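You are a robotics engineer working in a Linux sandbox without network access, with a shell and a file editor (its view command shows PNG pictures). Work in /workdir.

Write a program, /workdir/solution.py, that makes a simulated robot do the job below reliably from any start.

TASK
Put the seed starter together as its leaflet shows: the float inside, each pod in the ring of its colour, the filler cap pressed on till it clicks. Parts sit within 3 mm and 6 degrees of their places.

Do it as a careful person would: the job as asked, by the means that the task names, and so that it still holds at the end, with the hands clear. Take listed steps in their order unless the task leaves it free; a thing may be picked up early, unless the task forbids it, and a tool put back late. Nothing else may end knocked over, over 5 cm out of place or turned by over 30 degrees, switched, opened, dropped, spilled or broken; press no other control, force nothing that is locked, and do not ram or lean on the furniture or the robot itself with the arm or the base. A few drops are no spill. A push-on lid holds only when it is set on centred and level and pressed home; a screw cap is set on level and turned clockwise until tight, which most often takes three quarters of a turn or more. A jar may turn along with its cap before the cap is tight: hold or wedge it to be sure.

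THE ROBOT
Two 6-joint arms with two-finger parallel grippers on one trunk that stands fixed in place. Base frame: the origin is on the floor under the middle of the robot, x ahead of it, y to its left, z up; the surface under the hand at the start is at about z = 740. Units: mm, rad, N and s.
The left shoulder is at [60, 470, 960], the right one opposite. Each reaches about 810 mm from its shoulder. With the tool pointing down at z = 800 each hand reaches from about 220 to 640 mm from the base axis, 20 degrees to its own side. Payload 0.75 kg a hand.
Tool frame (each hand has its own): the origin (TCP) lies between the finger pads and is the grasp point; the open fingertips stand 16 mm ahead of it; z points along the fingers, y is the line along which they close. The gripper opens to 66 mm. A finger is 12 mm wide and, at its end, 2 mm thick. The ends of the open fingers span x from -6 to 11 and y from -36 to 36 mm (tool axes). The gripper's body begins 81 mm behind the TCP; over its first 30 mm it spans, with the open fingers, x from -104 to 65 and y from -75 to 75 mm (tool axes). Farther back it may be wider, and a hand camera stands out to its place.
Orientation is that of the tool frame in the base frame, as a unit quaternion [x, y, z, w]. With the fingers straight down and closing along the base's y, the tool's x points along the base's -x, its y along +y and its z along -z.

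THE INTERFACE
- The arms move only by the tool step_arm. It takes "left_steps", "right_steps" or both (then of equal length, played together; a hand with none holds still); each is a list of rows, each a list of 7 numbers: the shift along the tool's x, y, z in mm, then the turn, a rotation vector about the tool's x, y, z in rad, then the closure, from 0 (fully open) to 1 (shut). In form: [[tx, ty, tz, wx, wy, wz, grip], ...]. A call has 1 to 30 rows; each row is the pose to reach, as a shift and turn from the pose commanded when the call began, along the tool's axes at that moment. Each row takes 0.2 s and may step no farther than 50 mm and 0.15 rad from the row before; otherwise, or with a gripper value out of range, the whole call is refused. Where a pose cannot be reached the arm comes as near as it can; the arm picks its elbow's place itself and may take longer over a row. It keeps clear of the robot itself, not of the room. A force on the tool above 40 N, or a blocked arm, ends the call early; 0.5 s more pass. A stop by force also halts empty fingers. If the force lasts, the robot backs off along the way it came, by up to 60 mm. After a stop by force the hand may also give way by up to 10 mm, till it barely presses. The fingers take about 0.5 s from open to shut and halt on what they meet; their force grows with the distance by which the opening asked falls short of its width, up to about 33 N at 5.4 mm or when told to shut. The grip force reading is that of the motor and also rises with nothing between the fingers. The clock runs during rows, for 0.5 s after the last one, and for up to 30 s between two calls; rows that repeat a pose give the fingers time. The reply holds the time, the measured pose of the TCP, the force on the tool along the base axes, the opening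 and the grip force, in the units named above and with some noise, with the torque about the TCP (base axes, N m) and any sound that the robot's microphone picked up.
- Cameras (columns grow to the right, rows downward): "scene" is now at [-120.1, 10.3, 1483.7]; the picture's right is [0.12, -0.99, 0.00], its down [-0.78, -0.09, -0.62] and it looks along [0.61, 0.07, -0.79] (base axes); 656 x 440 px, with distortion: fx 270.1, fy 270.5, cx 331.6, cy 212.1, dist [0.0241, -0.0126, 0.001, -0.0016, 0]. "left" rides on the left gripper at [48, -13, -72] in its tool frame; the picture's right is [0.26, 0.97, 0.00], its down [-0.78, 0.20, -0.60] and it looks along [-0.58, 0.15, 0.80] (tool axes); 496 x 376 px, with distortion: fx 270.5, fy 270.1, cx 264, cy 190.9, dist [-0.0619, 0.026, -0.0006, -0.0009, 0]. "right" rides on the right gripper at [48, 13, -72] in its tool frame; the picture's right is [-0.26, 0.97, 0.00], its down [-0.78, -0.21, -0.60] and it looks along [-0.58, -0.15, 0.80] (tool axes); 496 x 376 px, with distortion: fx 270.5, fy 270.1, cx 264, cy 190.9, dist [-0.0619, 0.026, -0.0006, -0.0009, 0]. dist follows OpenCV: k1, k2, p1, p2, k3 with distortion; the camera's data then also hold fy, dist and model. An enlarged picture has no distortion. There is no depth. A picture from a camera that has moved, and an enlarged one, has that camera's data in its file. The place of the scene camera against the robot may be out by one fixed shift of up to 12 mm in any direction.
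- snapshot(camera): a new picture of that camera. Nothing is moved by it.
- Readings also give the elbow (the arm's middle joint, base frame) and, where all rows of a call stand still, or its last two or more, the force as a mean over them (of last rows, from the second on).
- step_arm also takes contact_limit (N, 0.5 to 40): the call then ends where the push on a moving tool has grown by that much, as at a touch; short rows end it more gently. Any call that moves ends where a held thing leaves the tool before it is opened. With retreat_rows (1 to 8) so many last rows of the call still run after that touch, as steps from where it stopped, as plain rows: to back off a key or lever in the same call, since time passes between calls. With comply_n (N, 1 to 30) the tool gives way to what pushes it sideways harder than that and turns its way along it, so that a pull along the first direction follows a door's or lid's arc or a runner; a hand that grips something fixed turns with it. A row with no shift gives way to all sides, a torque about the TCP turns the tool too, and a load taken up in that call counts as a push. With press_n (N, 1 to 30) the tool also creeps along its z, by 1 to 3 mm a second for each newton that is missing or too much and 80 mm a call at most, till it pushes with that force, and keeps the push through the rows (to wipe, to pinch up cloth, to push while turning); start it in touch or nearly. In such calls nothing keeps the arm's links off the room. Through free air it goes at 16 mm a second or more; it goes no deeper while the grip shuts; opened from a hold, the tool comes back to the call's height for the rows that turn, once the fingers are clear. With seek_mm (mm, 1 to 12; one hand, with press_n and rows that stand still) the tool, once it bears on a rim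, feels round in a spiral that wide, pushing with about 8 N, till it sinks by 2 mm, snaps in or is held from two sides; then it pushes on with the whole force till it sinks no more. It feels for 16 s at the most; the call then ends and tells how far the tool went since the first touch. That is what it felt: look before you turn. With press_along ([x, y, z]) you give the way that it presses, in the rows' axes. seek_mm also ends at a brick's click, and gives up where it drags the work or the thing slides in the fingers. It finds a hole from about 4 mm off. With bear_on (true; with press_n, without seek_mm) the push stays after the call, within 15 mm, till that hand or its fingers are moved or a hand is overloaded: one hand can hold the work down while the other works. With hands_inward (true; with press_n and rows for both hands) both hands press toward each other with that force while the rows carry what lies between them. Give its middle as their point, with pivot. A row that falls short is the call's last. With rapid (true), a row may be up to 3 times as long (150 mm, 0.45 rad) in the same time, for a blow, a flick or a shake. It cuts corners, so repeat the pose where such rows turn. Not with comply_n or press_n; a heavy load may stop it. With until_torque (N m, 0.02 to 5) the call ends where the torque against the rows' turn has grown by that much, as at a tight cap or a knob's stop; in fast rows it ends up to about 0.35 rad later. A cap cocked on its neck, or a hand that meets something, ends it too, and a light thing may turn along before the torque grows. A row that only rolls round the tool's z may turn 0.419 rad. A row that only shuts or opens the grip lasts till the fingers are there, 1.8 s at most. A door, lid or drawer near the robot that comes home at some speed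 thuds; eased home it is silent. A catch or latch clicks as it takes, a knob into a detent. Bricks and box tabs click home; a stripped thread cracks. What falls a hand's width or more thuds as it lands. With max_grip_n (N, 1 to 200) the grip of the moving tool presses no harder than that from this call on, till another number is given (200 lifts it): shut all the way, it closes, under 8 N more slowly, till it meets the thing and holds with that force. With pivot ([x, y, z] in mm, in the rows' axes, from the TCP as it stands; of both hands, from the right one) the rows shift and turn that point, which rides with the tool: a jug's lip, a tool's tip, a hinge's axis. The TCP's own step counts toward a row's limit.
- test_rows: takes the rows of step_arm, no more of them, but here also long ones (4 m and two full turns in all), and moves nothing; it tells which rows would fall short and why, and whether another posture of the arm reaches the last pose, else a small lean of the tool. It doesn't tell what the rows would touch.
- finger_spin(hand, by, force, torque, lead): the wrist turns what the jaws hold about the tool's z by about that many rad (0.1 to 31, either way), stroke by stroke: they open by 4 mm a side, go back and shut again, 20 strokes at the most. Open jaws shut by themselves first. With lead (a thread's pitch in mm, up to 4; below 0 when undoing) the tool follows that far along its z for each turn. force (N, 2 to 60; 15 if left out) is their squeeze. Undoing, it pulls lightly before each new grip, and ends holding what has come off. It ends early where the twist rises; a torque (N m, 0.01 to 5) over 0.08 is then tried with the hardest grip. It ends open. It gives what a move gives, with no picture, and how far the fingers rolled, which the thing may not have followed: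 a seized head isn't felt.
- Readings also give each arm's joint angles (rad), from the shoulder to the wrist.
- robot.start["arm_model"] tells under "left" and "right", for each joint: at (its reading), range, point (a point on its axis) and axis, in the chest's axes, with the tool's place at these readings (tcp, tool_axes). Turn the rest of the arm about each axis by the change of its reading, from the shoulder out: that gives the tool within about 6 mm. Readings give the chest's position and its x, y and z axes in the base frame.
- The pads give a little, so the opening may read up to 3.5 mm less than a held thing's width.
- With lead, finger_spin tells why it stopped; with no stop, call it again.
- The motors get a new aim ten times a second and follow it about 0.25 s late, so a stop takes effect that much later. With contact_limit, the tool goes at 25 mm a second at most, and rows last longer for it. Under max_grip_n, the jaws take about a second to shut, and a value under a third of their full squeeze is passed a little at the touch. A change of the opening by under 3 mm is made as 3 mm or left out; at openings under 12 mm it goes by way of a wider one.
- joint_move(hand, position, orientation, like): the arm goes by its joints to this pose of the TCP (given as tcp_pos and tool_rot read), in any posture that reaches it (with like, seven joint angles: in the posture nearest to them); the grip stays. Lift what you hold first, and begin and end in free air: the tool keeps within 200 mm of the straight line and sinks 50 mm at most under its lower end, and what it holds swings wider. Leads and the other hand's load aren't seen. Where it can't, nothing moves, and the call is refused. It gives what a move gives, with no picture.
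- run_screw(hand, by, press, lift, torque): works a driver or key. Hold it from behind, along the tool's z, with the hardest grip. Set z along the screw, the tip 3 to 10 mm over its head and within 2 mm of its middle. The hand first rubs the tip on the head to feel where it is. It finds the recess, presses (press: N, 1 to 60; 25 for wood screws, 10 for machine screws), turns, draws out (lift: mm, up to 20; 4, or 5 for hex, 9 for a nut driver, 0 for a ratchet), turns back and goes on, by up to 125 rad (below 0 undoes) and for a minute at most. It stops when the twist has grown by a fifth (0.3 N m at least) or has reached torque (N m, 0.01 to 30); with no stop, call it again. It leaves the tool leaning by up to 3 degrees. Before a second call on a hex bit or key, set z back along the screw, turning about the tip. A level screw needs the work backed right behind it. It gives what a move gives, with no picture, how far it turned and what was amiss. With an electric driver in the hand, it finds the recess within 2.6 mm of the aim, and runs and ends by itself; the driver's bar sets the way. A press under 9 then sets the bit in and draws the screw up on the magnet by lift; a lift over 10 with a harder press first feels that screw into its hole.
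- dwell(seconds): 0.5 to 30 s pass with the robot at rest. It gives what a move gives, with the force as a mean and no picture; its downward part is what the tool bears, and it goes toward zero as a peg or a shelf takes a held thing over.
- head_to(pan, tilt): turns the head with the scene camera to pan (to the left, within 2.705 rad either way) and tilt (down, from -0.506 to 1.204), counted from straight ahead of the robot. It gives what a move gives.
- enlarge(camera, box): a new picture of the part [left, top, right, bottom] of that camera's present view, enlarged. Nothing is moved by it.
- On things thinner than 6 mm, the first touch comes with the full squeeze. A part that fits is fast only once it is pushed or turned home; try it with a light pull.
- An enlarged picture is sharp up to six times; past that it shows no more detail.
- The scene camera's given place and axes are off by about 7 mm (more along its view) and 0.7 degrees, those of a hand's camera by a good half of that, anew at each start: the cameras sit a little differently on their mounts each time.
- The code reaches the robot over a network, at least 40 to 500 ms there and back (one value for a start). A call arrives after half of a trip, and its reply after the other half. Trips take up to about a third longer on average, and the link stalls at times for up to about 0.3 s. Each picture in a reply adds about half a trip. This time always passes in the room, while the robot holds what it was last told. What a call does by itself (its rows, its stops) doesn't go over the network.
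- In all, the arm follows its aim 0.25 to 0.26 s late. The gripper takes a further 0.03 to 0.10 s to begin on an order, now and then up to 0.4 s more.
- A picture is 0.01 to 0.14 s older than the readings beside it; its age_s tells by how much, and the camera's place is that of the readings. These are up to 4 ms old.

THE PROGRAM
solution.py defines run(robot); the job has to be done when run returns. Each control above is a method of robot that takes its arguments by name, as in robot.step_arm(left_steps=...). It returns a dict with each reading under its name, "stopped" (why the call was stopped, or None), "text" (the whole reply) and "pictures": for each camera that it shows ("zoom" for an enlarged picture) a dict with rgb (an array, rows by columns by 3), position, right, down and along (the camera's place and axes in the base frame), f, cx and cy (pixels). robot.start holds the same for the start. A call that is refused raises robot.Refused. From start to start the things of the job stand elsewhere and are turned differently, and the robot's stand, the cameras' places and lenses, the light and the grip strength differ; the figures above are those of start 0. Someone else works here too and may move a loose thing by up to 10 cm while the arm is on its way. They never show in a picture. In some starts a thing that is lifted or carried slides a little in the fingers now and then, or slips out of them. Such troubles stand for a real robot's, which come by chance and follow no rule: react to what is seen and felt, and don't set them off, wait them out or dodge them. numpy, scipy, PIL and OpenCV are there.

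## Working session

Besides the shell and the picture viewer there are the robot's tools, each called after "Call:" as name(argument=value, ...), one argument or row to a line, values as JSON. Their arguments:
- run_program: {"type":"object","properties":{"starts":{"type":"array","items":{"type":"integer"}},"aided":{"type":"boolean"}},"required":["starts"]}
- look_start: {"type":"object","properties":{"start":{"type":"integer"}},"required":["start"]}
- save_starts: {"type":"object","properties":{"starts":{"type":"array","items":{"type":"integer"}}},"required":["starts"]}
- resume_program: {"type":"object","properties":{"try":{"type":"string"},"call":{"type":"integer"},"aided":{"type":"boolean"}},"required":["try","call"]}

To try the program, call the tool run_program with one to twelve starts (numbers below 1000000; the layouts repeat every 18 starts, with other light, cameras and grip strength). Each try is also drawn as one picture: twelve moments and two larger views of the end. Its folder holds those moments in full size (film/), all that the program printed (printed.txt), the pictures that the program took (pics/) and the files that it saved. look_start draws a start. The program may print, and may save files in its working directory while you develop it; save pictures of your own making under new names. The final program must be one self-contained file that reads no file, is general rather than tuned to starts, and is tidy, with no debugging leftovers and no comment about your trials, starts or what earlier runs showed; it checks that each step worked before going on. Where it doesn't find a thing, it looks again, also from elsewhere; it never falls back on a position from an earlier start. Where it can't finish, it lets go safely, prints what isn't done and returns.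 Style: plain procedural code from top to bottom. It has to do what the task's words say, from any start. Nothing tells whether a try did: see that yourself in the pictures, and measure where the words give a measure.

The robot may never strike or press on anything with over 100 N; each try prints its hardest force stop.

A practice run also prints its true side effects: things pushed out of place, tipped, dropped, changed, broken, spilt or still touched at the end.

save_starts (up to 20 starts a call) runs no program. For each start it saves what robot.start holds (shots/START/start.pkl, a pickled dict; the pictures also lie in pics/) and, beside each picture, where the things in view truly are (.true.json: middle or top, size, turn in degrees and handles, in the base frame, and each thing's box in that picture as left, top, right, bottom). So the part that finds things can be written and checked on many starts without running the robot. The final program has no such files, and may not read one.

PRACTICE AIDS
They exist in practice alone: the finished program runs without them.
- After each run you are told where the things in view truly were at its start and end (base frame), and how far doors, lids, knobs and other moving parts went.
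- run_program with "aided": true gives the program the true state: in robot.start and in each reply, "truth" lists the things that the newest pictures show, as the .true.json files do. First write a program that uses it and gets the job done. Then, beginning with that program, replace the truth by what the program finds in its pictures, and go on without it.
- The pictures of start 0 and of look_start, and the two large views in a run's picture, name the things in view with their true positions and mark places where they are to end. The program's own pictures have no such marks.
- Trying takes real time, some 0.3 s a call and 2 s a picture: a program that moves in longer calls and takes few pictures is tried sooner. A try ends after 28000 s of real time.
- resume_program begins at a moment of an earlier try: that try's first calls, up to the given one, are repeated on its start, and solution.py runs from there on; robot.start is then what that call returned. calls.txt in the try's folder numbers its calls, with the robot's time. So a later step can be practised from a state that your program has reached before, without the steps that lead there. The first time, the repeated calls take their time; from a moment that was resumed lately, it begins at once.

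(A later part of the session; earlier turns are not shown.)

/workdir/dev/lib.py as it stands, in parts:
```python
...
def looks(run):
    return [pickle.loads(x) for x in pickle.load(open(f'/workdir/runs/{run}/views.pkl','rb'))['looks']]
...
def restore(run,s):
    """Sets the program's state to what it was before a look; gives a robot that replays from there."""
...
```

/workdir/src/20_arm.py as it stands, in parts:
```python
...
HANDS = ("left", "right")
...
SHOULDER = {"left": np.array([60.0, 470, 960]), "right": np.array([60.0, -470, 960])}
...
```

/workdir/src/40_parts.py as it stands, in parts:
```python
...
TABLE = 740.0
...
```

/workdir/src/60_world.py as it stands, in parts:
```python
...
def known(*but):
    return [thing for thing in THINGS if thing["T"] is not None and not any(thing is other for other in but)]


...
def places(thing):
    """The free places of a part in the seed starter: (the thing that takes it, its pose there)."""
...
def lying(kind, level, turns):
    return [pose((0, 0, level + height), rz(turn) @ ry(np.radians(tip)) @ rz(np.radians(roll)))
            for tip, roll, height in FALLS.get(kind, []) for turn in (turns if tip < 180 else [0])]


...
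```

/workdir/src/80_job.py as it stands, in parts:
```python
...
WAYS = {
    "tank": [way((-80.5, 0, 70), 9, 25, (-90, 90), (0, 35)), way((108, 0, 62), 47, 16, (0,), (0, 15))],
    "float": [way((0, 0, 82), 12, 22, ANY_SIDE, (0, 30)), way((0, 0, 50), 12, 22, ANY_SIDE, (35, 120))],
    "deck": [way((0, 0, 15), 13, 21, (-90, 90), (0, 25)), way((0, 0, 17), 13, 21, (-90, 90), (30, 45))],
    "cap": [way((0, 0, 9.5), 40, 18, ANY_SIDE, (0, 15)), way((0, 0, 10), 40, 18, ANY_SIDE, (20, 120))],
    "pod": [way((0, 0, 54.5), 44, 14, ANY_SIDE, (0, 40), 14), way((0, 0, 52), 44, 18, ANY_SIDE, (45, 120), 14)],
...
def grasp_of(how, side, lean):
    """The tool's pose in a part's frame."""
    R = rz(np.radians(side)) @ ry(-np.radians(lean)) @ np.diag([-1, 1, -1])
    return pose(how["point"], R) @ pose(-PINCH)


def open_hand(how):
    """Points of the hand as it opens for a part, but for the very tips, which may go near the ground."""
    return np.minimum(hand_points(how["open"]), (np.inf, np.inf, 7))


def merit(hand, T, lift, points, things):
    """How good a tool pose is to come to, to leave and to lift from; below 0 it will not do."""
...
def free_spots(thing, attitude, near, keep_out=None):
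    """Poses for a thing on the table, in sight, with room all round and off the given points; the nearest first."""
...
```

```bash
cd /workdir; cat > /tmp/t8.py <<'E'
exec(open('/workdir/dev/lib.py').read())
run='022_start42'
L=looks(run)
s=[s for s in L if s['name']=='look_at' and s['things'][s['args'][0]]['kind']=='post'][0]
r,hand,(thing,)=restore(run,s);base,place=places(thing)[0]
others=known(thing)
for how in WAYS['post']:
    pts=open_hand(how)
    for hand in HANDS:
        for side in how['sides']:
            print(how['point'],hand,side,[(l,round(float(merit(hand,place@grasp_of(how,side,l),62,pts,others)),1)) for l in how['leans'][:9]])
for sh in SHOULDER.values():
  handy = sh * (0, 0.7, 0) + (500, 0, 0)
  for att in lying('post',TABLE,[np.arctan2(*(sh - handy)[1::-1])]):
    sp=list(islice(free_spots(thing,att,handy),0,40,10));print([x[:3,3].round() for x in sp])
    hand='left' if sh[1]>0 else 'right'
    for how in WAYS['post'][1::2]:
        print([(l,round(float(max(merit(hand,sp[0]@grasp_of(how,side,l),35,open_hand(how),others) for side in how['sides'])),1)) for l in how['leans'][:11]])
E
python3 /tmp/t8.py
```

```text
(0, 0, 145) left 0 [(20, 4.3), (25, 5.2), (30, 6.0), (35, 6.7), (40, 7.2), (45, 6.6)]
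(0, 0, 145) left 180 [(20, -1.7), (25, -1.8), (30, -1.9), (35, -2.1), (40, -2.2), (45, -2.3)]
(0, 0, 145) right 0 [(20, -1.4), (25, -1.3), (30, -1.2), (35, -1.1), (40, 2.8), (45, 3.8)]
(0, 0, 145) right 180 [(20, -2.4), (25, -2.5), (30, -2.7), (35, -2.8), (40, -2.9), (45, -3.0)]
(0, 0, 120) left 0 [(40, 7.1), (45, 6.4), (50, 5.6), (55, 4.6), (60, 3.5), (65, -1.0), (70, -1.1), (75, -1.2), (80, -1.3)]
(0, 0, 120) left 180 [(40, -2.1), (45, -2.2), (50, -2.3), (55, -2.4), (60, -2.5), (65, -2.6), (70, -2.6), (75, -2.7), (80, -2.7)]
(0, 0, 120) right 0 [(40, 3.6), (45, 4.5), (50, 5.3), (55, 5.6), (60, 4.6), (65, 3.4), (70, -1.0), (75, -1.1), (80, -1.2)]
(0, 0, 120) right 180 [(40, -2.8), (45, -2.9), (50, -3.0), (55, -3.1), (60, -3.2), (65, -3.3), (70, -3.4), (75, -3.4), (80, -3.5)]
(0, 0, 145) left -90 [(20, 5.6), (25, 6.6), (30, 7.3), (35, 7.8), (40, 7.7), (45, 7.2)]
(0, 0, 145) left 90 [(20, -1.9), (25, -2.0), (30, -2.2), (35, -2.3), (40, -2.5), (45, -2.6)]
(0, 0, 145) right -90 [(20, -2.5), (25, -2.7), (30, -2.8), (35, -3.0), (40, -3.1), (45, -3.2)]
(0, 0, 145) right 90 [(20, -1.3), (25, -1.1), (30, -1.0), (35, 3.9), (40, 5.1), (45, 6.1)]
(0, 0, 120) left -90 [(40, 7.6), (45, 6.9), (50, 5.8), (55, 4.2), (60, 2.4), (65, -1.2), (70, -1.3), (75, -1.4), (80, -1.5)]
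(0, 0, 120) left 90 [(40, -2.4), (45, -2.5), (50, -2.6), (55, -2.8), (60, -2.9), (65, -2.9), (70, -3.0), (75, -3.1), (80, -3.1)]
(0, 0, 120) right -90 [(40, -3.1), (45, -3.2), (50, -3.3), (55, -3.4), (60, -3.5), (65, -3.6), (70, -3.7), (75, -3.7), (80, -3.8)]
(0, 0, 120) right 90 [(40, 5.7), (45, 6.6), (50, 6.4), (55, 5.2), (60, 3.7), (65, -1.0), (70, -1.2), (75, -1.3), (80, -1.4)]
[array([500., 320., 748.]), array([480., 360., 748.]), array([540., 360., 748.]), array([460., 380., 748.])]
[(40, -2.8), (45, -2.8), (50, -2.8), (55, -2.8), (60, -2.8), (65, -2.7), (70, -2.2), (75, -1.2), (80, -1.2), (85, -1.2), (90, -1.2)]
[(40, -1.4), (45, -1.3), (50, -1.2), (55, -1.1), (60, -1.1), (65, -70.0), (70, -70.0), (75, -70.0), (80, -70.0), (85, -70.0), (90, -1.1)]
[array([500., 320., 751.]), array([480., 360., 751.]), array([540., 360., 751.]), array([460., 380., 751.])]
[(40, -1.4), (45, -1.3), (50, -1.2), (55, -1.1), (60, -1.1), (65, -67.0), (70, -67.0), (75, -67.0), (80, -67.0), (85, -67.0), (90, -1.0)]
[(40, -2.8), (45, -2.8), (50, -2.8), (55, -2.8), (60, -2.8), (65, -2.7), (70, -1.4), (75, -1.2), (80, -1.2), (85, -1.2), (90, -1.2)]
[array([ 500., -320.,  748.]), array([ 480., -360.,  748.]), array([ 540., -360.,  748.]), array([ 500., -260.,  748.])]
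[(40, -2.7), (45, -2.7), (50, -2.7), (55, -2.7), (60, -2.7), (65, -2.7), (70, -1.3), (75, -1.3), (80, -1.3), (85, -1.3), (90, -1.3)]
[(40, -1.4), (45, -1.3), (50, -1.2), (55, -1.2), (60, -1.1), (65, -70.0), (70, -70.0), (75, -70.0), (80, -70.0), (85, -1.1), (90, -1.2)]
[array([ 500., -320.,  751.]), array([ 480., -360.,  751.]), array([ 540., -360.,  751.]), array([ 500., -260.,  751.])]
[(40, -1.4), (45, -1.3), (50, -1.2), (55, -1.2), (60, -1.1), (65, -67.0), (70, -67.0), (75, -67.0), (80, -67.0), (85, -1.0), (90, -1.1)]
[(40, -2.7), (45, -2.7), (50, -2.7), (55, -2.7), (60, -2.7), (65, -2.7), (70, -1.3), (75, -1.3), (80, -1.3), (85, -1.3), (90, -1.3)]
```

```bash
cd /workdir; ls; wc -l src/*.py dev/*; cat src/10_geom.py src/20_arm.py
```

```text
dev
pics
runs
shots
solution.py
src
start0
    83 src/10_geom.py
   227 src/20_arm.py
   353 src/30_vision.py
   100 src/40_parts.py
   125 src/50_views.py
   400 src/60_world.py
   284 src/70_moves.py
   506 src/80_job.py
    56 dev/base.py
    23 dev/base2.py
    21 dev/brief.sh
     5 dev/build.sh
    21 dev/e1.py
    40 dev/e2.py
    22 dev/e3.py
    40 dev/e4.py
     6 dev/e5.py
    15 dev/holds.py
   123 dev/hooks.py
    23 dev/kin.py
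   105 dev/lib.py
    11 dev/mont.py
    23 dev/relook.py
     6 dev/resume.py
    19 dev/resurvey.py
     8 dev/show.py
    33 dev/util.py
    16 dev/zoomshow.py
  2694 total
from functools import cache
from itertools import islice, product

import cv2
import numpy as np
from scipy.linalg import block_diag
from scipy.optimize import linear_sum_assignment
from scipy.spatial import cKDTree
from scipy.spatial.transform import Rotation

# ---------------------------------------------------------------- poses (4 x 4 matrices, mm)

DEGREES = np.r_[1, 1, 1, [np.pi / 180] * 3]


def rot(vector):
    return Rotation.from_rotvec(vector).as_matrix()


def rotvec(R):
    return Rotation.from_matrix(R).as_rotvec()


def rx(a):
    c, s = np.cos(a), np.sin(a)
    return np.array([[1, 0, 0], [0, c, -s], [0, s, c]])


def ry(a):
    c, s = np.cos(a), np.sin(a)
    return np.array([[c, 0, s], [0, 1, 0], [-s, 0, c]])


def rz(a):
    c, s = np.cos(a), np.sin(a)
    return np.array([[c, -s, 0], [s, c, 0], [0, 0, 1]])


def pose(p=(0, 0, 0), R=None):
    T = np.eye(4)
    T[:3, 3] = p
    if R is not None:
        T[:3, :3] = R
    return T


def inv(T):
    return np.linalg.inv(T)


def apply(T, points):
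    return np.asarray(points, float) @ T[:3, :3].T + T[:3, 3]


def shifted(T, shift):
    return pose(T[:3, 3] + shift, T[:3, :3])


def nudged(T, step):
    """T moved by step = (shift, turn about its own origin), both along the outer axes."""
    return pose(T[:3, 3] + step[:3], rot(step[3:]) @ T[:3, :3])


def difference(A, B):
    """The step that takes B to A."""
    return np.r_[A[:3, 3] - B[:3, 3], rotvec(A[:3, :3] @ B[:3, :3].T)]


def yaw_of(T):
    return np.arctan2(T[1, 0] - T[0, 1], T[0, 0] + T[1, 1])


def lean_of(T):
    return np.arccos(np.clip(T[2, 2], -1, 1))


def unit(v):
    return v / (np.linalg.norm(v, axis=-1, keepdims=True) + 1e-12)


def norm(v):
    return float(np.linalg.norm(v))


# ---------------------------------------------------------------- the arms

HANDS = ("left", "right")
OTHER = {"left": "right", "right": "left"}
SHOULDER = {"left": np.array([60.0, 470, 960]), "right": np.array([60.0, -470, 960])}
UPPER_ARM, FOREARM, HAND = np.array([59.55, 0, 300]), 300.0, 199.7
WRIST_TO_TOOL = np.array([[0, 0, 1.0], [0, 1, 0], [-1, 0, 0]])
JOINT_LAG = np.array([[-2, 4, 2, -2, -5, -2], [3, 27, 18, 2, 6, 2]]) * 1e-3  # reading less command: rising, falling
JOINT_JUMP = np.array([2.5, 3, 3.5, 3, 3.5, 3]) * 1e-3  # how far a sticking joint lands from its aim
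STIFFNESS = np.array([43, 265, 227, 10, 37, 10]) * 1e3  # N mm a radian
ERRORS = np.r_[[0.03] * 6, np.tile(DEGREES, 2) * np.repeat([5, 0.5, 3, 1], 3)]  # likely sizes: joints, base, tool
SIGHTING = np.repeat([1.8, 0.7], 3)  # how far one sighting of the tool strays from them
MIDDLE = np.array([450.0, 0, 800])
ARM = {}


class Setback(Exception):
    """A step did not go as planned."""


def forward(hand, q):
    upper = rz(q[0]) @ ry(q[1])
    fore = upper @ ry(q[2] - np.pi / 2)
    wrist = fore @ rx(q[3]) @ ry(q[4]) @ rx(q[5])
    return pose(SHOULDER[hand] + upper @ UPPER_ARM + fore[:, 0] * FOREARM + wrist[:, 0] * HAND, wrist @ WRIST_TO_TOOL)


def backward(hand, T):
    """The joint angles for a tool pose as it would be read, and the wrist's distance from the shoulder."""
    wrist = T[:3, 3] - T[:3, 2] * HAND - SHOULDER[hand]
    upper, stretch = norm(UPPER_ARM), norm(wrist)
    d = np.clip(stretch, 100, upper + FOREARM - 1)
    waist, rise = np.arctan2(wrist[1], wrist[0]), np.arctan2(wrist[2], np.hypot(wrist[0], wrist[1]))
    shoulder = np.arctan2(UPPER_ARM[2], UPPER_ARM[0]) - rise \
        - np.arccos((upper ** 2 + d * d - FOREARM ** 2) / (2 * upper * d))
    pitch = np.arccos((FOREARM ** 2 + d * d - upper ** 2) / (2 * FOREARM * d)) - rise
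    M = (rz(waist) @ ry(pitch)).T @ T[:3, :3] @ WRIST_TO_TOOL.T
    return np.array([waist, shoulder, pitch + np.pi / 2 - shoulder, np.arctan2(M[1, 0], -M[2, 0]),
                     np.arccos(np.clip(M[0, 0], -1, 1)), np.arctan2(M[0, 1], M[0, 2])]), stretch


def effect_of_joints(hand, q, tip):
    """The step of a point of the tool for each radian of each joint."""
    here = forward(hand, q) @ pose(tip)
    return np.stack([difference(forward(hand, q + 1e-4 * e) @ pose(tip), here) / 1e-4 for e in np.eye(6)], axis=1)


def expected(hand, read):
    """The pose of a tool that reads so, by what is learnt of the errors of its joints, its base and its own mount."""
    arm = ARM[hand]
    return arm["base"] @ forward(hand, backward(hand, read)[0] + arm["errors"][:6]) @ arm["tip"]


def effect_of_errors(hand):
    """How these errors move the tool as it stands."""
    arm, base = ARM[hand], np.eye(6)
    base[:3, 3:] = np.cross(np.eye(3), arm["read"][:3, 3] - MIDDLE).T
    return np.c_[effect_of_joints(hand, arm["q"], (0, 0, 0)), base, np.kron(np.eye(2), arm["read"][:3, :3])]


def true_pose(hand, read):
    T = expected(hand, read)
    return pose(T[:3, 3] + ARM[hand]["shift"], T[:3, :3] @ ARM[hand]["twist"])


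def joints(hand, T):
    """The joint readings for a true tool pose, and the wrist's distance from the shoulder."""
    arm = ARM[hand]
    T = pose(T[:3, 3] - arm["shift"], T[:3, :3] @ arm["twist"].T)
    q, stretch = backward(hand, inv(arm["base"]) @ T @ inv(arm["tip"]))
    return q - arm["errors"][:6], stretch


def tool(hand):
    """Where the tool truly is, by its reading and what the cameras showed of its error."""
    return true_pose(hand, ARM[hand]["read"])


def learn(hand, T):
    """Updates the arm's errors by a sighting of the tool at T. A surprising sighting counts less."""
    arm, effect = ARM[hand], effect_of_errors(hand)
    surprise, spread = difference(T, expected(hand, arm["read"])), effect @ arm["spread"] @ effect.T
    noise = np.diag((SIGHTING * DEGREES) ** 2)
    noise *= max(1, surprise @ np.linalg.solve(spread + noise, surprise) / 5)
    gain = arm["spread"] @ effect.T @ inv(spread + noise)
    arm["sightings"] += 1
    arm["errors"], arm["spread"] = arm["errors"] + gain @ surprise, arm["spread"] - gain @ effect @ arm["spread"]
    arm["base"], arm["tip"] = nudged(pose(MIDDLE), arm["errors"][6:12]) @ pose(-MIDDLE), nudged(pose(), arm["errors"][12:])


def correct(hand, T):
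    """Takes T for the true pose of the tool as it stands."""
    arm, guess = ARM[hand], expected(hand, ARM[hand]["read"])
    arm["shift"], arm["twist"] = T[:3, 3] - guess[:3, 3], guess[:3, :3].T @ T[:3, :3]
    arm["seen at"] = arm["read"]
    if arm["held"]:
        arm["held"]["T"] = T @ arm["hold"]


def way_unseen(hand):
    """How far the tool went since it was last seen."""
    step = difference(ARM[hand]["read"], ARM[hand]["seen at"])
    return norm(step[:3]) + 300 * norm(step[3:])


def doubt(hand):
    """How sure the tool's pose is (3 x mm, 3 x degrees)."""
    effect = effect_of_errors(hand)
    most = np.sqrt((np.diag(effect @ ARM[hand]["spread"] @ effect.T) / DEGREES ** 2).reshape(2, 3).max(axis=1))
    return np.repeat(np.minimum((0.8, 0.3) + way_unseen(hand) * np.array([0.03, 0.008]),
                                np.hypot(most, (2.2, 0.6)).clip(0, (9, 3.5))), 3)


def strain(hand, T):
    """How awkward a true tool pose is for the arm; from 1 on it is not used."""
    q, stretch = joints(hand, T)
    return max((stretch - 500) / 94, (0.6 - q[4]) / 0.42, (q[4] - 1.6) / 0.45, (0.25 - q[1]) / 0.23,
               (q[1] - 0.9) / 0.26, (q[2] - 2.3) / 0.6, (abs(q[3]) - 0.4) / 1.0, (abs(q[5]) - 1.5) / 1.3, (abs(q[0]) - 1.3) / 0.4, 0)


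def take_in(reply):
    for hand in HANDS:
        arm = ARM[hand]
        arm["angles"] = reply[hand + "_joint angles"]
        arm["q"] = np.delete(arm["angles"], 2) * ([-1, 1, 1, -1, 1, -1] if hand == "left" else 1)
        arm["read"] = pose(reply[hand + "_tcp_pos"], forward(hand, arm["q"])[:3, :3])
        arm["gap"] = reply[hand + "_finger_gap"]
        arm["force"] = np.array(reply[hand + "_contact_force"])
        if arm["held"]:
            arm["held"]["T"] = tool(hand) @ arm["hold"]
    return reply


def take_command(robot, hand):
    """Makes the commanded pose known, by commanding one just over the pose that is read."""
    arm = ARM[hand]
    arm["command"] = shifted(arm["read"], (0, 0, 10))
    take_in(robot.joint_move(hand=hand, position=arm["command"][:3, 3].tolist(), like=arm["angles"],
                             orientation=Rotation.from_matrix(arm["command"][:3, :3]).as_quat().tolist()))
    arm["stopped"] = False


def play(robot, hand, commands, **options):
    """Sends commanded poses as rows."""
    arm = ARM[hand]
    poses = [arm["command"]]
    for T in commands:
        start, step = poses[-1], difference(T, poses[-1])
        count = int(max(norm(step[:3]) / 48, norm(step[3:]) / 0.14)) + 1
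        poses += [nudged(start, step * (k + 1) / count) for k in range(count)]
    for first in range(1, len(poses), 30):
        chunk = [inv(arm["command"]) @ T for T in poses[first:first + 30]]
        rows = [[*map(float, T[:3, 3]), *map(float, rotvec(T[:3, :3])), arm["grip"]] for T in chunk]
        reply = take_in(robot.step_arm(**{hand + "_steps": rows}, **options))
        arm["clicked"] |= "snap" in reply["text"] or "click" in reply["text"]
        arm["command"], arm["stopped"] = poses[first:first + 30][-1], bool(reply["stopped"])
        if reply["stopped"]:
            raise Setback(f"the {hand} arm was stopped: {reply['stopped']}")


def follow(robot, hand, path, push=None, tip=(0, 0, 0)):
    """Goes through joint angles, commanding each joint ahead by what its friction will hold it back.
    With push, the joints are also wound up so that the point tip of the tool presses down with that force."""
    arm = ARM[hand]
    last, lag = arm["q"], arm["q"] - backward(hand, arm["command"])[0]
    lag = np.clip(lag, arm["lag"][0] - 0.005, arm["lag"][1] + 0.005)
    commands, run = [], np.zeros(6)
    for q, force in zip(path, np.broadcast_to(push or 0 if np.ndim(push) == 0 else push, len(path))):
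        move = q - last
        lag += np.clip(np.where(move > 0, *arm["lag"]) - lag, -6 * np.abs(move), 6 * np.abs(move))
        run = np.where(run * move >= 0, run, 0) + move
        wound = effect_of_joints(hand, q, tip)[2] * force / STIFFNESS if force else 0
        commands.append(forward(hand, q - lag - wound))
        last = q
    play(robot, hand, commands)
    if push is None:
        miss = np.clip(arm["q"] - last, -0.01, 0.01)
        arm["lag"] += 0.25 * miss * np.array([run > 0.015, run < -0.015])


def eased(count):
    s = np.arange(1, count + 1) / count
    return 0.35 * s + 0.65 * s * s * (3 - 2 * s)


def glide(robot, hand, goal, pace=20.0, **options):
    """Takes the tool straight to a true pose, by about pace mm a row."""
    start = tool(hand)
    step = difference(goal, start)
    count = int(max(norm(step[:3]), 300 * norm(step[3:])) / pace) + 2
    follow(robot, hand, [joints(hand, nudged(start, step * s))[0] for s in eased(count)], **options)


def settle(robot, hand, goal, tip, leeway, tries=8):
    """Brings the point tip of the tool to within leeway (3 x mm, 3 x degrees) of its place in the goal pose.
    The joints move in small jumps, so each try moves only those of them that promise the best result."""
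    arm = ARM[hand]
    scale, before = np.array(leeway, float) * DEGREES, np.inf
    for attempt in range(tries + 1):
        miss = difference(goal @ pose(tip), tool(hand) @ pose(tip)) / scale
        note("  settle", miss * scale / DEGREES)  #D
        if max(norm(miss[:2]), *np.abs(miss[2:])) < 1 or attempt == tries:
            return
        left = (miss * scale)[:3]
        if norm(left) > 8 and norm(left - before) < 0.25 * norm(left):
            raise Setback(f"the {hand} hand is held up by something")
        before = left
        effect = effect_of_joints(hand, arm["q"], tip) / scale[:, None]
        options = []
        for subset in range(1, 64):
            used = (subset >> np.arange(6)) & 1
            A = effect * used
            move = np.linalg.solve(A.T @ A + np.eye(6) * 100, A.T @ miss)
            options.append((np.sum((miss - A @ move) ** 2) + np.sum((A * JOINT_JUMP) ** 2), subset, move))
        move = min(options)[2]
        command = backward(hand, arm["command"])[0]
        slack = (arm["q"] - command - np.where(move > 0, *arm["lag"])) * np.sign(move)
        command += move + np.sign(move) * np.maximum(slack, 0) * (np.abs(move) > 5e-4)
        play(robot, hand, [forward(hand, command)])


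def set_jaws(robot, hand, gap, force=200):
    """Opens the jaws to gap, or with gap 0 shuts them with that force."""
    ARM[hand]["grip"] = float(np.clip(1 - gap / 66, 0, 1))
    play(robot, hand, [ARM[hand]["command"]] * (1 if gap else 3), max_grip_n=force)
```

```bash
cd /workdir; cat src/30_vision.py
```

```text
# ---------------------------------------------------------------- solids and their visible edges


def solid(profile, at=(0, 0, 0), core=(0, 0), rim=None, lines=None, hides=True, fine=False):
    """A profile [(r, z), ...], material on its left, swept round a rectangle of half sizes core.

    rim is the colour by which its outline is known; lines gives {corner: (colour, side)} for edges
    within the outline, where side is 1 if that colour lies before the corner and -1 if after it.
    A fine solid is looked for only in close pictures."""
    profile = np.array(profile, float)
    low, size = profile[:, 1].min(), np.array([profile[:, 0].max(), np.ptp(profile[:, 1])])
    section = np.zeros((int(size[1] * 4) + 1, int(size[0] * 4) + 1), np.uint8)
    cv2.fillPoly(section, [np.round((profile - (0, low)) * 4).astype(np.int32)], 1)
    return dict(profile=profile, frame=pose(at), core=np.array(core, float), rim=rim, lines=lines or {},
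                hides=hides, fine=fine, section=section, low=low,
                box=np.array([[*(-size[0] - np.array(core)), low], [*(size[0] + np.array(core)), low + size[1]]]))


def wire(start, end, out, colour):
    """A single straight edge, with colour on the side away from out."""
    ends = np.array([start, end], float)
    return dict(ends=ends, out=np.array(out, float), colour=colour, frame=pose(), hides=False, fine=False,
                box=np.sort(ends, axis=0))


def inside(part, points):
    """Which of the points (in the solid's frame) lie in its material."""
    r = np.hypot(*np.maximum(np.abs(points[:, :2]) - part["core"], 0).T)
    column, row = np.round(r * 4).astype(int), np.round((points[:, 2] - part["low"]) * 4).astype(int)
    near = (row >= 0) & (row < part["section"].shape[0]) & (column < part["section"].shape[1])
    near[near] = part["section"][row[near], column[near]] > 0
    return near


def outline(core, radius, spacing):
    """Points round a core rectangle, with their outward directions."""
    count = max(2, int(np.ceil(radius * np.pi / 2 / spacing)))
    bases, directions = [], []
    corners = core * np.array([[1, 1], [-1, 1], [-1, -1], [1, -1], [1, 1]])
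    for k in range(4):
        turn = (k + (np.arange(count) + 0.5) / count) * np.pi / 2
        length = int(round(norm(corners[k + 1] - corners[k]) / spacing))
        along = (np.arange(length)[:, None] + 0.5) / max(length, 1)
        bases += [np.tile(corners[k], (count, 1)), corners[k] + along * (corners[k + 1] - corners[k])]
        turn = np.r_[turn, np.full(length, (k + 1) * np.pi / 2)]
        directions.append(np.c_[np.cos(turn), np.sin(turn)])
    return np.vstack(bases), np.vstack(directions)


def solid_edges(part, eye, spacing):
    """The edges of a solid as seen from eye: a list of (points, tangents, outward ways, colour, is outline)."""
    if "ends" in part:
        start, end = part["ends"]
        count = int(norm(end - start) / spacing) + 1
        return [(start + (np.arange(count)[:, None] + 0.5) / count * (end - start),
                 np.tile(unit(end - start), (count, 1)), np.tile(part["out"], (count, 1)), part["colour"], False)]
    profile, found = part["profile"], []
    step = unit(np.diff(profile, axis=0))
    normal = np.c_[step[:, 1], -step[:, 0]]
    for i in range(len(profile)):
        line = part["lines"].get(i)
        if profile[i, 0] + part["core"].max() < 1 or not (line or part["rim"]):
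            continue
        before, after = max(i - 1, 0), min(i, len(step) - 1)
        base, way = outline(part["core"], profile[i, 0], spacing)
        points = np.c_[base + way * profile[i, 0], np.full(len(way), profile[i, 1])]
        tangents = np.c_[-way[:, 1], way[:, 0], np.zeros(len(way))]
        faces = [np.c_[way * normal[k, 0], np.full(len(way), normal[k, 1])] for k in (before, after)]
        seen = [np.sum(face * unit(eye - points), axis=1) for face in faces]
        if part["rim"] and step[before, 0] * step[after, 1] - step[before, 1] * step[after, 0] > 0:
            keep = seen[0] * seen[1] < 0
            found.append((points[keep], tangents[keep], (faces[0] + faces[1])[keep], part["rim"], True))
        if line:
            keep = (seen[0] > 0.03) & (seen[1] > 0.03) if line[0] == "any" or before == after \
                else seen[0 if line[1] > 0 else 1] > 0.03
            k = before if line[1] > 0 else after
            out = np.c_[way * step[k, 0], np.full(len(way), step[k, 1])] * line[1]
            found.append((points[keep], tangents[keep], out[keep], line[0], False))
    for k in range(len(step) if part["rim"] else 0):
        if normal[k, 0] < 0.2:
            continue
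        length = norm(profile[k + 1] - profile[k])
        count = int(round(length / spacing))
        run = profile[k] + (np.arange(count)[:, None] + 0.5) / max(count, 1) * (profile[k + 1] - profile[k])
        for corner in np.unique(part["core"] * np.array([[1, 1], [-1, 1], [-1, -1], [1, -1]]) + 0.0, axis=0):
            to_eye = eye[:2] - corner
            c = (profile[k, 0] - normal[k, 1] * (eye[2] - profile[k, 1]) / normal[k, 0]) / (norm(to_eye) + 1e-9)
            for turn in (np.arctan2(to_eye[1], to_eye[0]) + np.array([-1, 1]) * np.arccos(c)) if abs(c) < 1 else []:
                way = np.array([np.cos(turn), np.sin(turn)])
                if count and np.all(way * corner >= 0):
                    found.append((np.c_[corner + run[:, :1] * way, run[:, 1]],
                                  np.tile(np.r_[way * step[k, 0], step[k, 1]], (count, 1)),
                                  np.tile(np.r_[way * normal[k, 0], normal[k, 1]], (count, 1)), part["rim"], True))
    return found


def crossed(points, ways, things):
    """Which rays from the points, along the ways given with their lengths, pass through the things."""
    lengths, ways = np.linalg.norm(ways, axis=1), unit(ways)
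    blocked = np.zeros(len(points), bool)
    for shape, T in things if len(points) else []:
        for part in [part for part in shape if part["hides"]]:
            back = inv(T @ part["frame"])
            start, way = apply(back, points), ways @ back[:3, :3].T
            ends = (part["box"][:, None] - start) / np.where(np.abs(way) < 1e-9, 1e-9, way)
            first = np.maximum(ends.min(axis=0).max(axis=1), 3.5)
            last = np.minimum(ends.max(axis=0).min(axis=1), lengths)
            hit = np.flatnonzero((last > first) & ~blocked)
            if len(hit):
                count = int(min((last - first)[hit].max() / 1.2, 150)) + 2
                t = first[hit, None] + (last - first)[hit, None] * np.linspace(0, 1, count)
                probes = start[hit, None] + t[..., None] * way[hit, None]
                depth = inside(part, probes.reshape(-1, 3)).reshape(len(hit), count)
                blocked[hit] = depth.any(axis=1)
    return blocked


# ---------------------------------------------------------------- pictures

GAMMA = 1.6
WIDE = (8, 5, 3, 2, 1.5, 1, 1)  # how many pixels off the edges may be, round by round
FAINT = ("pale", "faint")  # edges that many a light leaves unseen; they count less


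def make_view(picture):
    """A picture with its camera's pose as given."""
    u, _, v = np.linalg.svd(np.array([picture["right"], picture["down"], picture["along"]], float).T)
    return dict(image=cv2.GaussianBlur(picture["rgb"].astype(np.float32), (0, 0), 0.7),
                T=pose(picture["position"], u @ v), f=np.array([picture["f"], picture.get("fy", picture["f"])]),
                centre=np.array([picture["cx"], picture["cy"]]), dist=picture.get("dist", [0] * 5), cover=None)


def to_pixels(view, points):
    """Pixels of points given in the camera's frame."""
    x, y = (points[..., :2] / np.maximum(points[..., 2:], 1)).T
    k1, k2, p1, p2 = view["dist"][:4]
    r = np.minimum(x * x + y * y, 2.5)
    gain = 1 + k1 * r + k2 * r * r
    return np.array([x * gain + 2 * p1 * x * y + p2 * (r + 2 * x * x),
                     y * gain + 2 * p2 * x * y + p1 * (r + 2 * y * y)]).T * view["f"] + view["centre"]


def project(view, points):
    return to_pixels(view, apply(inv(view["T"]), points))


def on_plane(view, pixel, z):
    """Where the ray through a pixel meets the level z."""
    target = np.r_[(np.asarray(pixel) - view["centre"]) / view["f"], 1] * 100
    ray = target.copy()
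    for _ in range(4):
        ray[:2] -= (to_pixels(view, ray) - pixel) / view["f"] * 100
    ray = view["T"][:3, :3] @ ray
    return view["T"][:3, 3] + ray * (z - view["T"][2, 3]) / ray[2]


def sample(image, pixels):
    flat = pixels.reshape(len(pixels), -1, 2).astype(np.float32)
    got = cv2.remap(image, flat[..., 0], flat[..., 1], cv2.INTER_LINEAR, borderMode=cv2.BORDER_REPLICATE)
    return got.reshape(pixels.shape[:-1] + image.shape[2:])


def likeness(rgb, colour):
    """How much pixels look like a colour; a clear edge is a step of about 1."""
    r, g, b = np.moveaxis(rgb, -1, 0) / (rgb.max(axis=-1) + 15)
    if colour == "red":
        value = (r - g - 1.3 * np.abs(g - b)) / 0.45
    elif colour == "yellow":
        value = (g - b - 1.1 * np.maximum(r - g, 1.5 * (g - r)) - 0.05) / 0.22
    elif colour == "blue":
        value = (b - np.maximum(g, r) - 0.02) / 0.18
    elif colour == "teal":
        value = (np.minimum(g, b) - r - 1.5 * np.maximum(b - g, 0) - 0.03) / 0.3
    elif colour == "orange":
        value = np.minimum((r - g - 0.2) / 0.22, (g - b - 0.04) / 0.1)
    elif colour == "pale":
        return np.minimum(g - r, 0.05) / 0.3 + np.log(rgb[..., 1] + 15) / 1.5
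    else:
        value = np.log(rgb.mean(axis=-1) + 15) / 0.7
        return -value if colour == "dark" else value
    return np.clip(value, 0, 1)


def edges_in_view(view, group, T, others=(), pitch=4.0):
    """The unhidden edge points of a group [(shape, pose), ...] that stands at T, in the group's frame, with
    their tangents, outward ways and colours."""
    eye, to_camera = apply(inv(T), view["T"][:3, 3]), inv(view["T"]) @ T
    height, width = view["image"].shape[:2]
    found = [(np.zeros((0, 3)),) * 3 + (np.zeros(0, "U8"),)]
    for shape, place in group:
        for part in shape:
            frame = place @ part["frame"]
            middle = apply(to_camera @ frame, part["box"].mean(axis=0))
            size = norm(np.ptp(part["box"], axis=0)) / 2
            off = np.abs(to_pixels(view, middle) - (width / 2, height / 2)) - (width / 2, height / 2)
            if middle[2] < -size or (middle[2] > size and off.max() > 1.5 * size * view["f"][0] / (middle[2] - size)):
                continue
            spacing = pitch * max(norm(middle), 50) / view["f"][0]
            if part["fine"] and spacing > 0.8 * pitch:
                continue
            pieces = [(apply(frame, points), tangents @ frame[:3, :3].T, outs @ frame[:3, :3].T,
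                       np.full(len(points), colour, "U8"), np.full(len(points), is_rim and colour != "any"))
                      for points, tangents, outs, colour, is_rim in solid_edges(part, apply(inv(frame), eye), spacing)]
            if pieces:
                points, tangents, outs, colours, rims = [np.concatenate(column) for column in zip(*pieces)]
                beside = (points + 0.6 * unit(outs))[rims]
                rims[rims] = crossed(beside, beside - eye, [(shape, place)])
                found.append((points[~rims], tangents[~rims], outs[~rims], colours[~rims]))
    points, tangents, outs, colours = [np.concatenate(column) for column in zip(*found)]
    local = apply(to_camera, points)
    pixels = to_pixels(view, local)
    keep = (local[:, 2] > 20) & np.all((pixels > 4) & (pixels < (width - 5, height - 5)), axis=1)
    if view["cover"] is not None:
        keep[keep] = view["cover"][pixels[keep, 1].astype(int), pixels[keep, 0].astype(int)] == 0
    beside = (points + 0.6 * unit(outs))[keep]
    keep[keep] = ~crossed(beside, eye - beside, [*group, *[(shape, inv(T) @ place) for shape, place in others]])
    return points[keep], tangents[keep], outs[keep], colours[keep]


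def edge_pixels(view, T, edges):
    """Pixels and outward picture normals of edge points."""
    points, tangents, outs, _ = edges
    relative = inv(view["T"]) @ T
    pixels, ahead, out = [to_pixels(view, apply(relative, points + d)) for d in (0, 0.2 * tangents, 0.2 * outs)]
    normals = unit(ahead - pixels)[:, ::-1] * (1, -1)
    return pixels, normals * np.where(np.sum(normals * (out - pixels), axis=1) < 0, -1, 1)[:, None]


def contrast(inner, outer, colours):
    """How much the colours on two sides look like the expected edge, from 0 to 1."""
    change = np.linalg.norm(inner - outer, axis=-1) / (0.2 * (inner + outer).mean(axis=-1) + 12)
    strength = change / (change + 0.6)
    for colour in set(colours) - {"any"}:
        pick = colours == colour
        drop = likeness(inner[pick], colour) - likeness(outer[pick], colour)
        strength[pick] *= np.clip(drop * 3, 0, 1)
    return strength


def best_shift(view, T, edges, reach):
    """The shift in the picture, up to reach pixels, that lays the edges best on what is seen."""
    pick = np.unique(np.linspace(0, len(edges[0]) - 1, 160).astype(int))
    edges = [column[pick] for column in edges]
    pixels, normals = edge_pixels(view, T, edges)
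    best = np.zeros(2)
    while True:
        pace = max(reach / 12, 1.0)
        grid = np.arange(-reach, reach + 0.01, pace)
        shifts = best + np.stack(np.meshgrid(grid, grid), axis=-1).reshape(-1, 2)
        image = cv2.GaussianBlur(view["image"], (0, 0), pace / 2) if pace > 1.5 else view["image"]
        places, side = pixels[:, None] + shifts, normals[:, None] * max(1.3, 0.8 * pace)
        score = contrast(sample(image, places - side), sample(image, places + side), edges[3]).mean(axis=0)
        best = shifts[np.argmax(score * (1 - 0.1 * np.sum((shifts - best) ** 2, axis=1) / reach ** 2))]
        if pace <= 2:
            return best
        reach = 1.5 * pace


def match_edges(view, pixels, normals, colours, spread):
    """For each edge point the offset along its normal to the likeliest seen edge, and that edge's strength."""
    steps = np.arange(-np.ceil(2.5 * spread) - 3, np.ceil(2.5 * spread) + 3.1, 0.5)
    along = normals[:, ::-1] * (1, -1)
    line = pixels[:, None] + steps[:, None] * normals[:, None]
    rgb = sum(sample(view["image"], line + k * along[:, None]) for k in (-1.3, 0, 1.3)) / 3
    linear = (rgb / 255) ** GAMMA
    slope = np.linalg.norm(linear[:, 2:] - linear[:, :-2], axis=-1)
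    left, middle, right = slope[:, 1:-3], slope[:, 2:-2], slope[:, 3:-1]
    strength = contrast(rgb[:, :-6], rgb[:, 6:], colours) * ((middle >= left) & (middle > right))
    offsets = steps[3:-3] + 0.25 * (right - left) / np.maximum(2 * middle - left - right, 1e-6)
    best = np.arange(len(pixels)), np.argmax(strength * np.exp(-0.5 * (steps[3:-3] / (1.5 * spread)) ** 2), axis=1)
    return np.clip(offsets[best], steps[0], steps[-1]), strength[best]


def edge_terms(view, T, edges, spread):
    """Offsets of the seen edges, their strength, and how a step of the thing's pose moves them."""
    pixels, normals = edge_pixels(view, T, edges)
    offsets, strength = match_edges(view, pixels, normals, edges[3], spread)
    world = apply(T, edges[0])
    slope = np.stack([np.sum((project(view, world + 0.1 * e) - pixels) * normals, axis=1) / 0.1 for e in np.eye(3)], 1)
    return offsets, strength, np.c_[slope, np.cross(world - T[:3, 3], slope)]


def belief_of(sigma, frame, centre):
    """The weight of a step about centre, for a pose that is sure to sigma (3 x mm, 3 x degrees) in a frame."""
    effect = np.eye(6)
    effect[:3, 3:] = np.cross(np.eye(3), frame[:3, 3] - centre[:3, 3]).T
    effect = np.kron(np.eye(2), frame[:3, :3].T) @ effect / (np.array(sigma, float) * DEGREES)[:, None]
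    return effect.T @ effect


def adjust(sights, centre, beliefs, steps, spreads):
    """Finds the steps about centre, one for each belief, that lay all sights on their edges at once.

    A sight is (view, group in centre's frame, things in the way, sign of each step for that group, and how many
    pixels off its edges may be).
    Gives the steps, their joint weight, and for each sight the share and count of agreeing edge points."""
    belief = sure = block_diag(*beliefs)
    steps = np.array(steps, float)
    for turn, spread in enumerate(spreads):
        poses = [nudged(centre, np.dot(signs, steps)) for *_, signs, _ in sights]
        if turn in (0, 2):
            edges = [edges_in_view(view, group, T, others) for (view, group, others, *_), T in zip(sights, poses)]
        terms = []
        for (view, *_, signs, widest), T, seen in zip(sights, poses, edges):
            reach = min(spread, widest)
            offsets, strength, moves = edge_terms(view, T, seen, reach) if len(seen[0]) > 3 else \
                (np.zeros(0), np.zeros(0), np.zeros((0, 6)))
            worth = np.where(np.isin(seen[3][:len(offsets)], FAINT), 0.3, 1)
            terms.append((offsets, strength, np.kron(signs, moves), np.full(len(offsets), reach), worth))
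        offsets, strength, moves, reach, _ = [np.concatenate(column) for column in zip(*terms)]
        trust = np.concatenate([worth * 120 / max(worth.sum(), 60) for *_, worth in terms])
        step = np.zeros(steps.size)
        for _ in range(4):
            w = trust * np.minimum(strength / 0.4, 1) ** 2 / (1 + ((offsets - moves @ step) / (0.8 * reach)) ** 2) ** 2
            sure = moves.T @ (moves * w[:, None]) + belief
            step = np.linalg.solve(sure, moves.T @ (w * offsets) - belief @ steps.ravel())
        steps += step.reshape(-1, 6)
    scores = []
    for offsets, strength, moves, reach, worth in terms:
        agree = (np.abs(offsets - moves @ step) < 1.2 * reach) * np.minimum(2 * (strength / 0.4) ** 2, 1)
        part = agree * worth / max(worth.sum(), 1)
        scores.append(dict(share=part.sum(), count=int(agree.sum()), strength=part @ strength, visible=len(agree)))
    return steps, sure, scores


def fit(view, group, T, sigma, others=(), search=0.0, spreads=(4, 2.5, 1.5, 1, 1)):
    """Lays a group on its edges in a view. sigma (3 x mm, 3 x degrees) is how sure its pose is beforehand,
    search how far off (mm) it may be. Gives the pose, and the share and count of agreeing edge points."""
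    belief, step = belief_of(sigma, pose(T[:3, 3]), T), np.zeros(6)
    edges = edges_in_view(view, group, T, others) if search else [()]
    if len(edges[0]) > 11:
        world = apply(T, edges[0])
        shift = best_shift(view, T, edges, search * view["f"][0] / norm(world.mean(axis=0) - view["T"][:3, 3]))
        pixels = project(view, world)
        moves = np.stack([(project(view, apply(nudged(T, 1e-3 * e), edges[0])) - pixels).ravel() * 1e3
                          for e in np.eye(6)], axis=1) / np.sqrt(len(pixels))
        wanted = np.tile(shift, len(pixels)) / np.sqrt(len(pixels))
        step = np.linalg.solve(moves.T @ moves + belief, moves.T @ wanted)
    steps, sure, scores = adjust([(view, group, others, [1], np.inf)], T, [belief], [step], spreads)
    return dict(scores[0], T=nudged(T, steps[0]), sure=sure)


def weight_of(found):
    """How much speaks for a fit."""
    return found["strength"] * found["visible"] ** 0.5 if found else 0


def fit_from_afar(view, group, T, sigma, others, search):
    """As a fit from afar may catch the wrong one of two edges, it is made again with a short reach."""
    far = fit(view, group, T, sigma, others, search, WIDE)
    near = [fit(view, group, start, sigma, others, search, WIDE[2:]) for start in (T, far["T"]) if far["share"] < 0.85]
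    return max([far, *near], key=weight_of)
```

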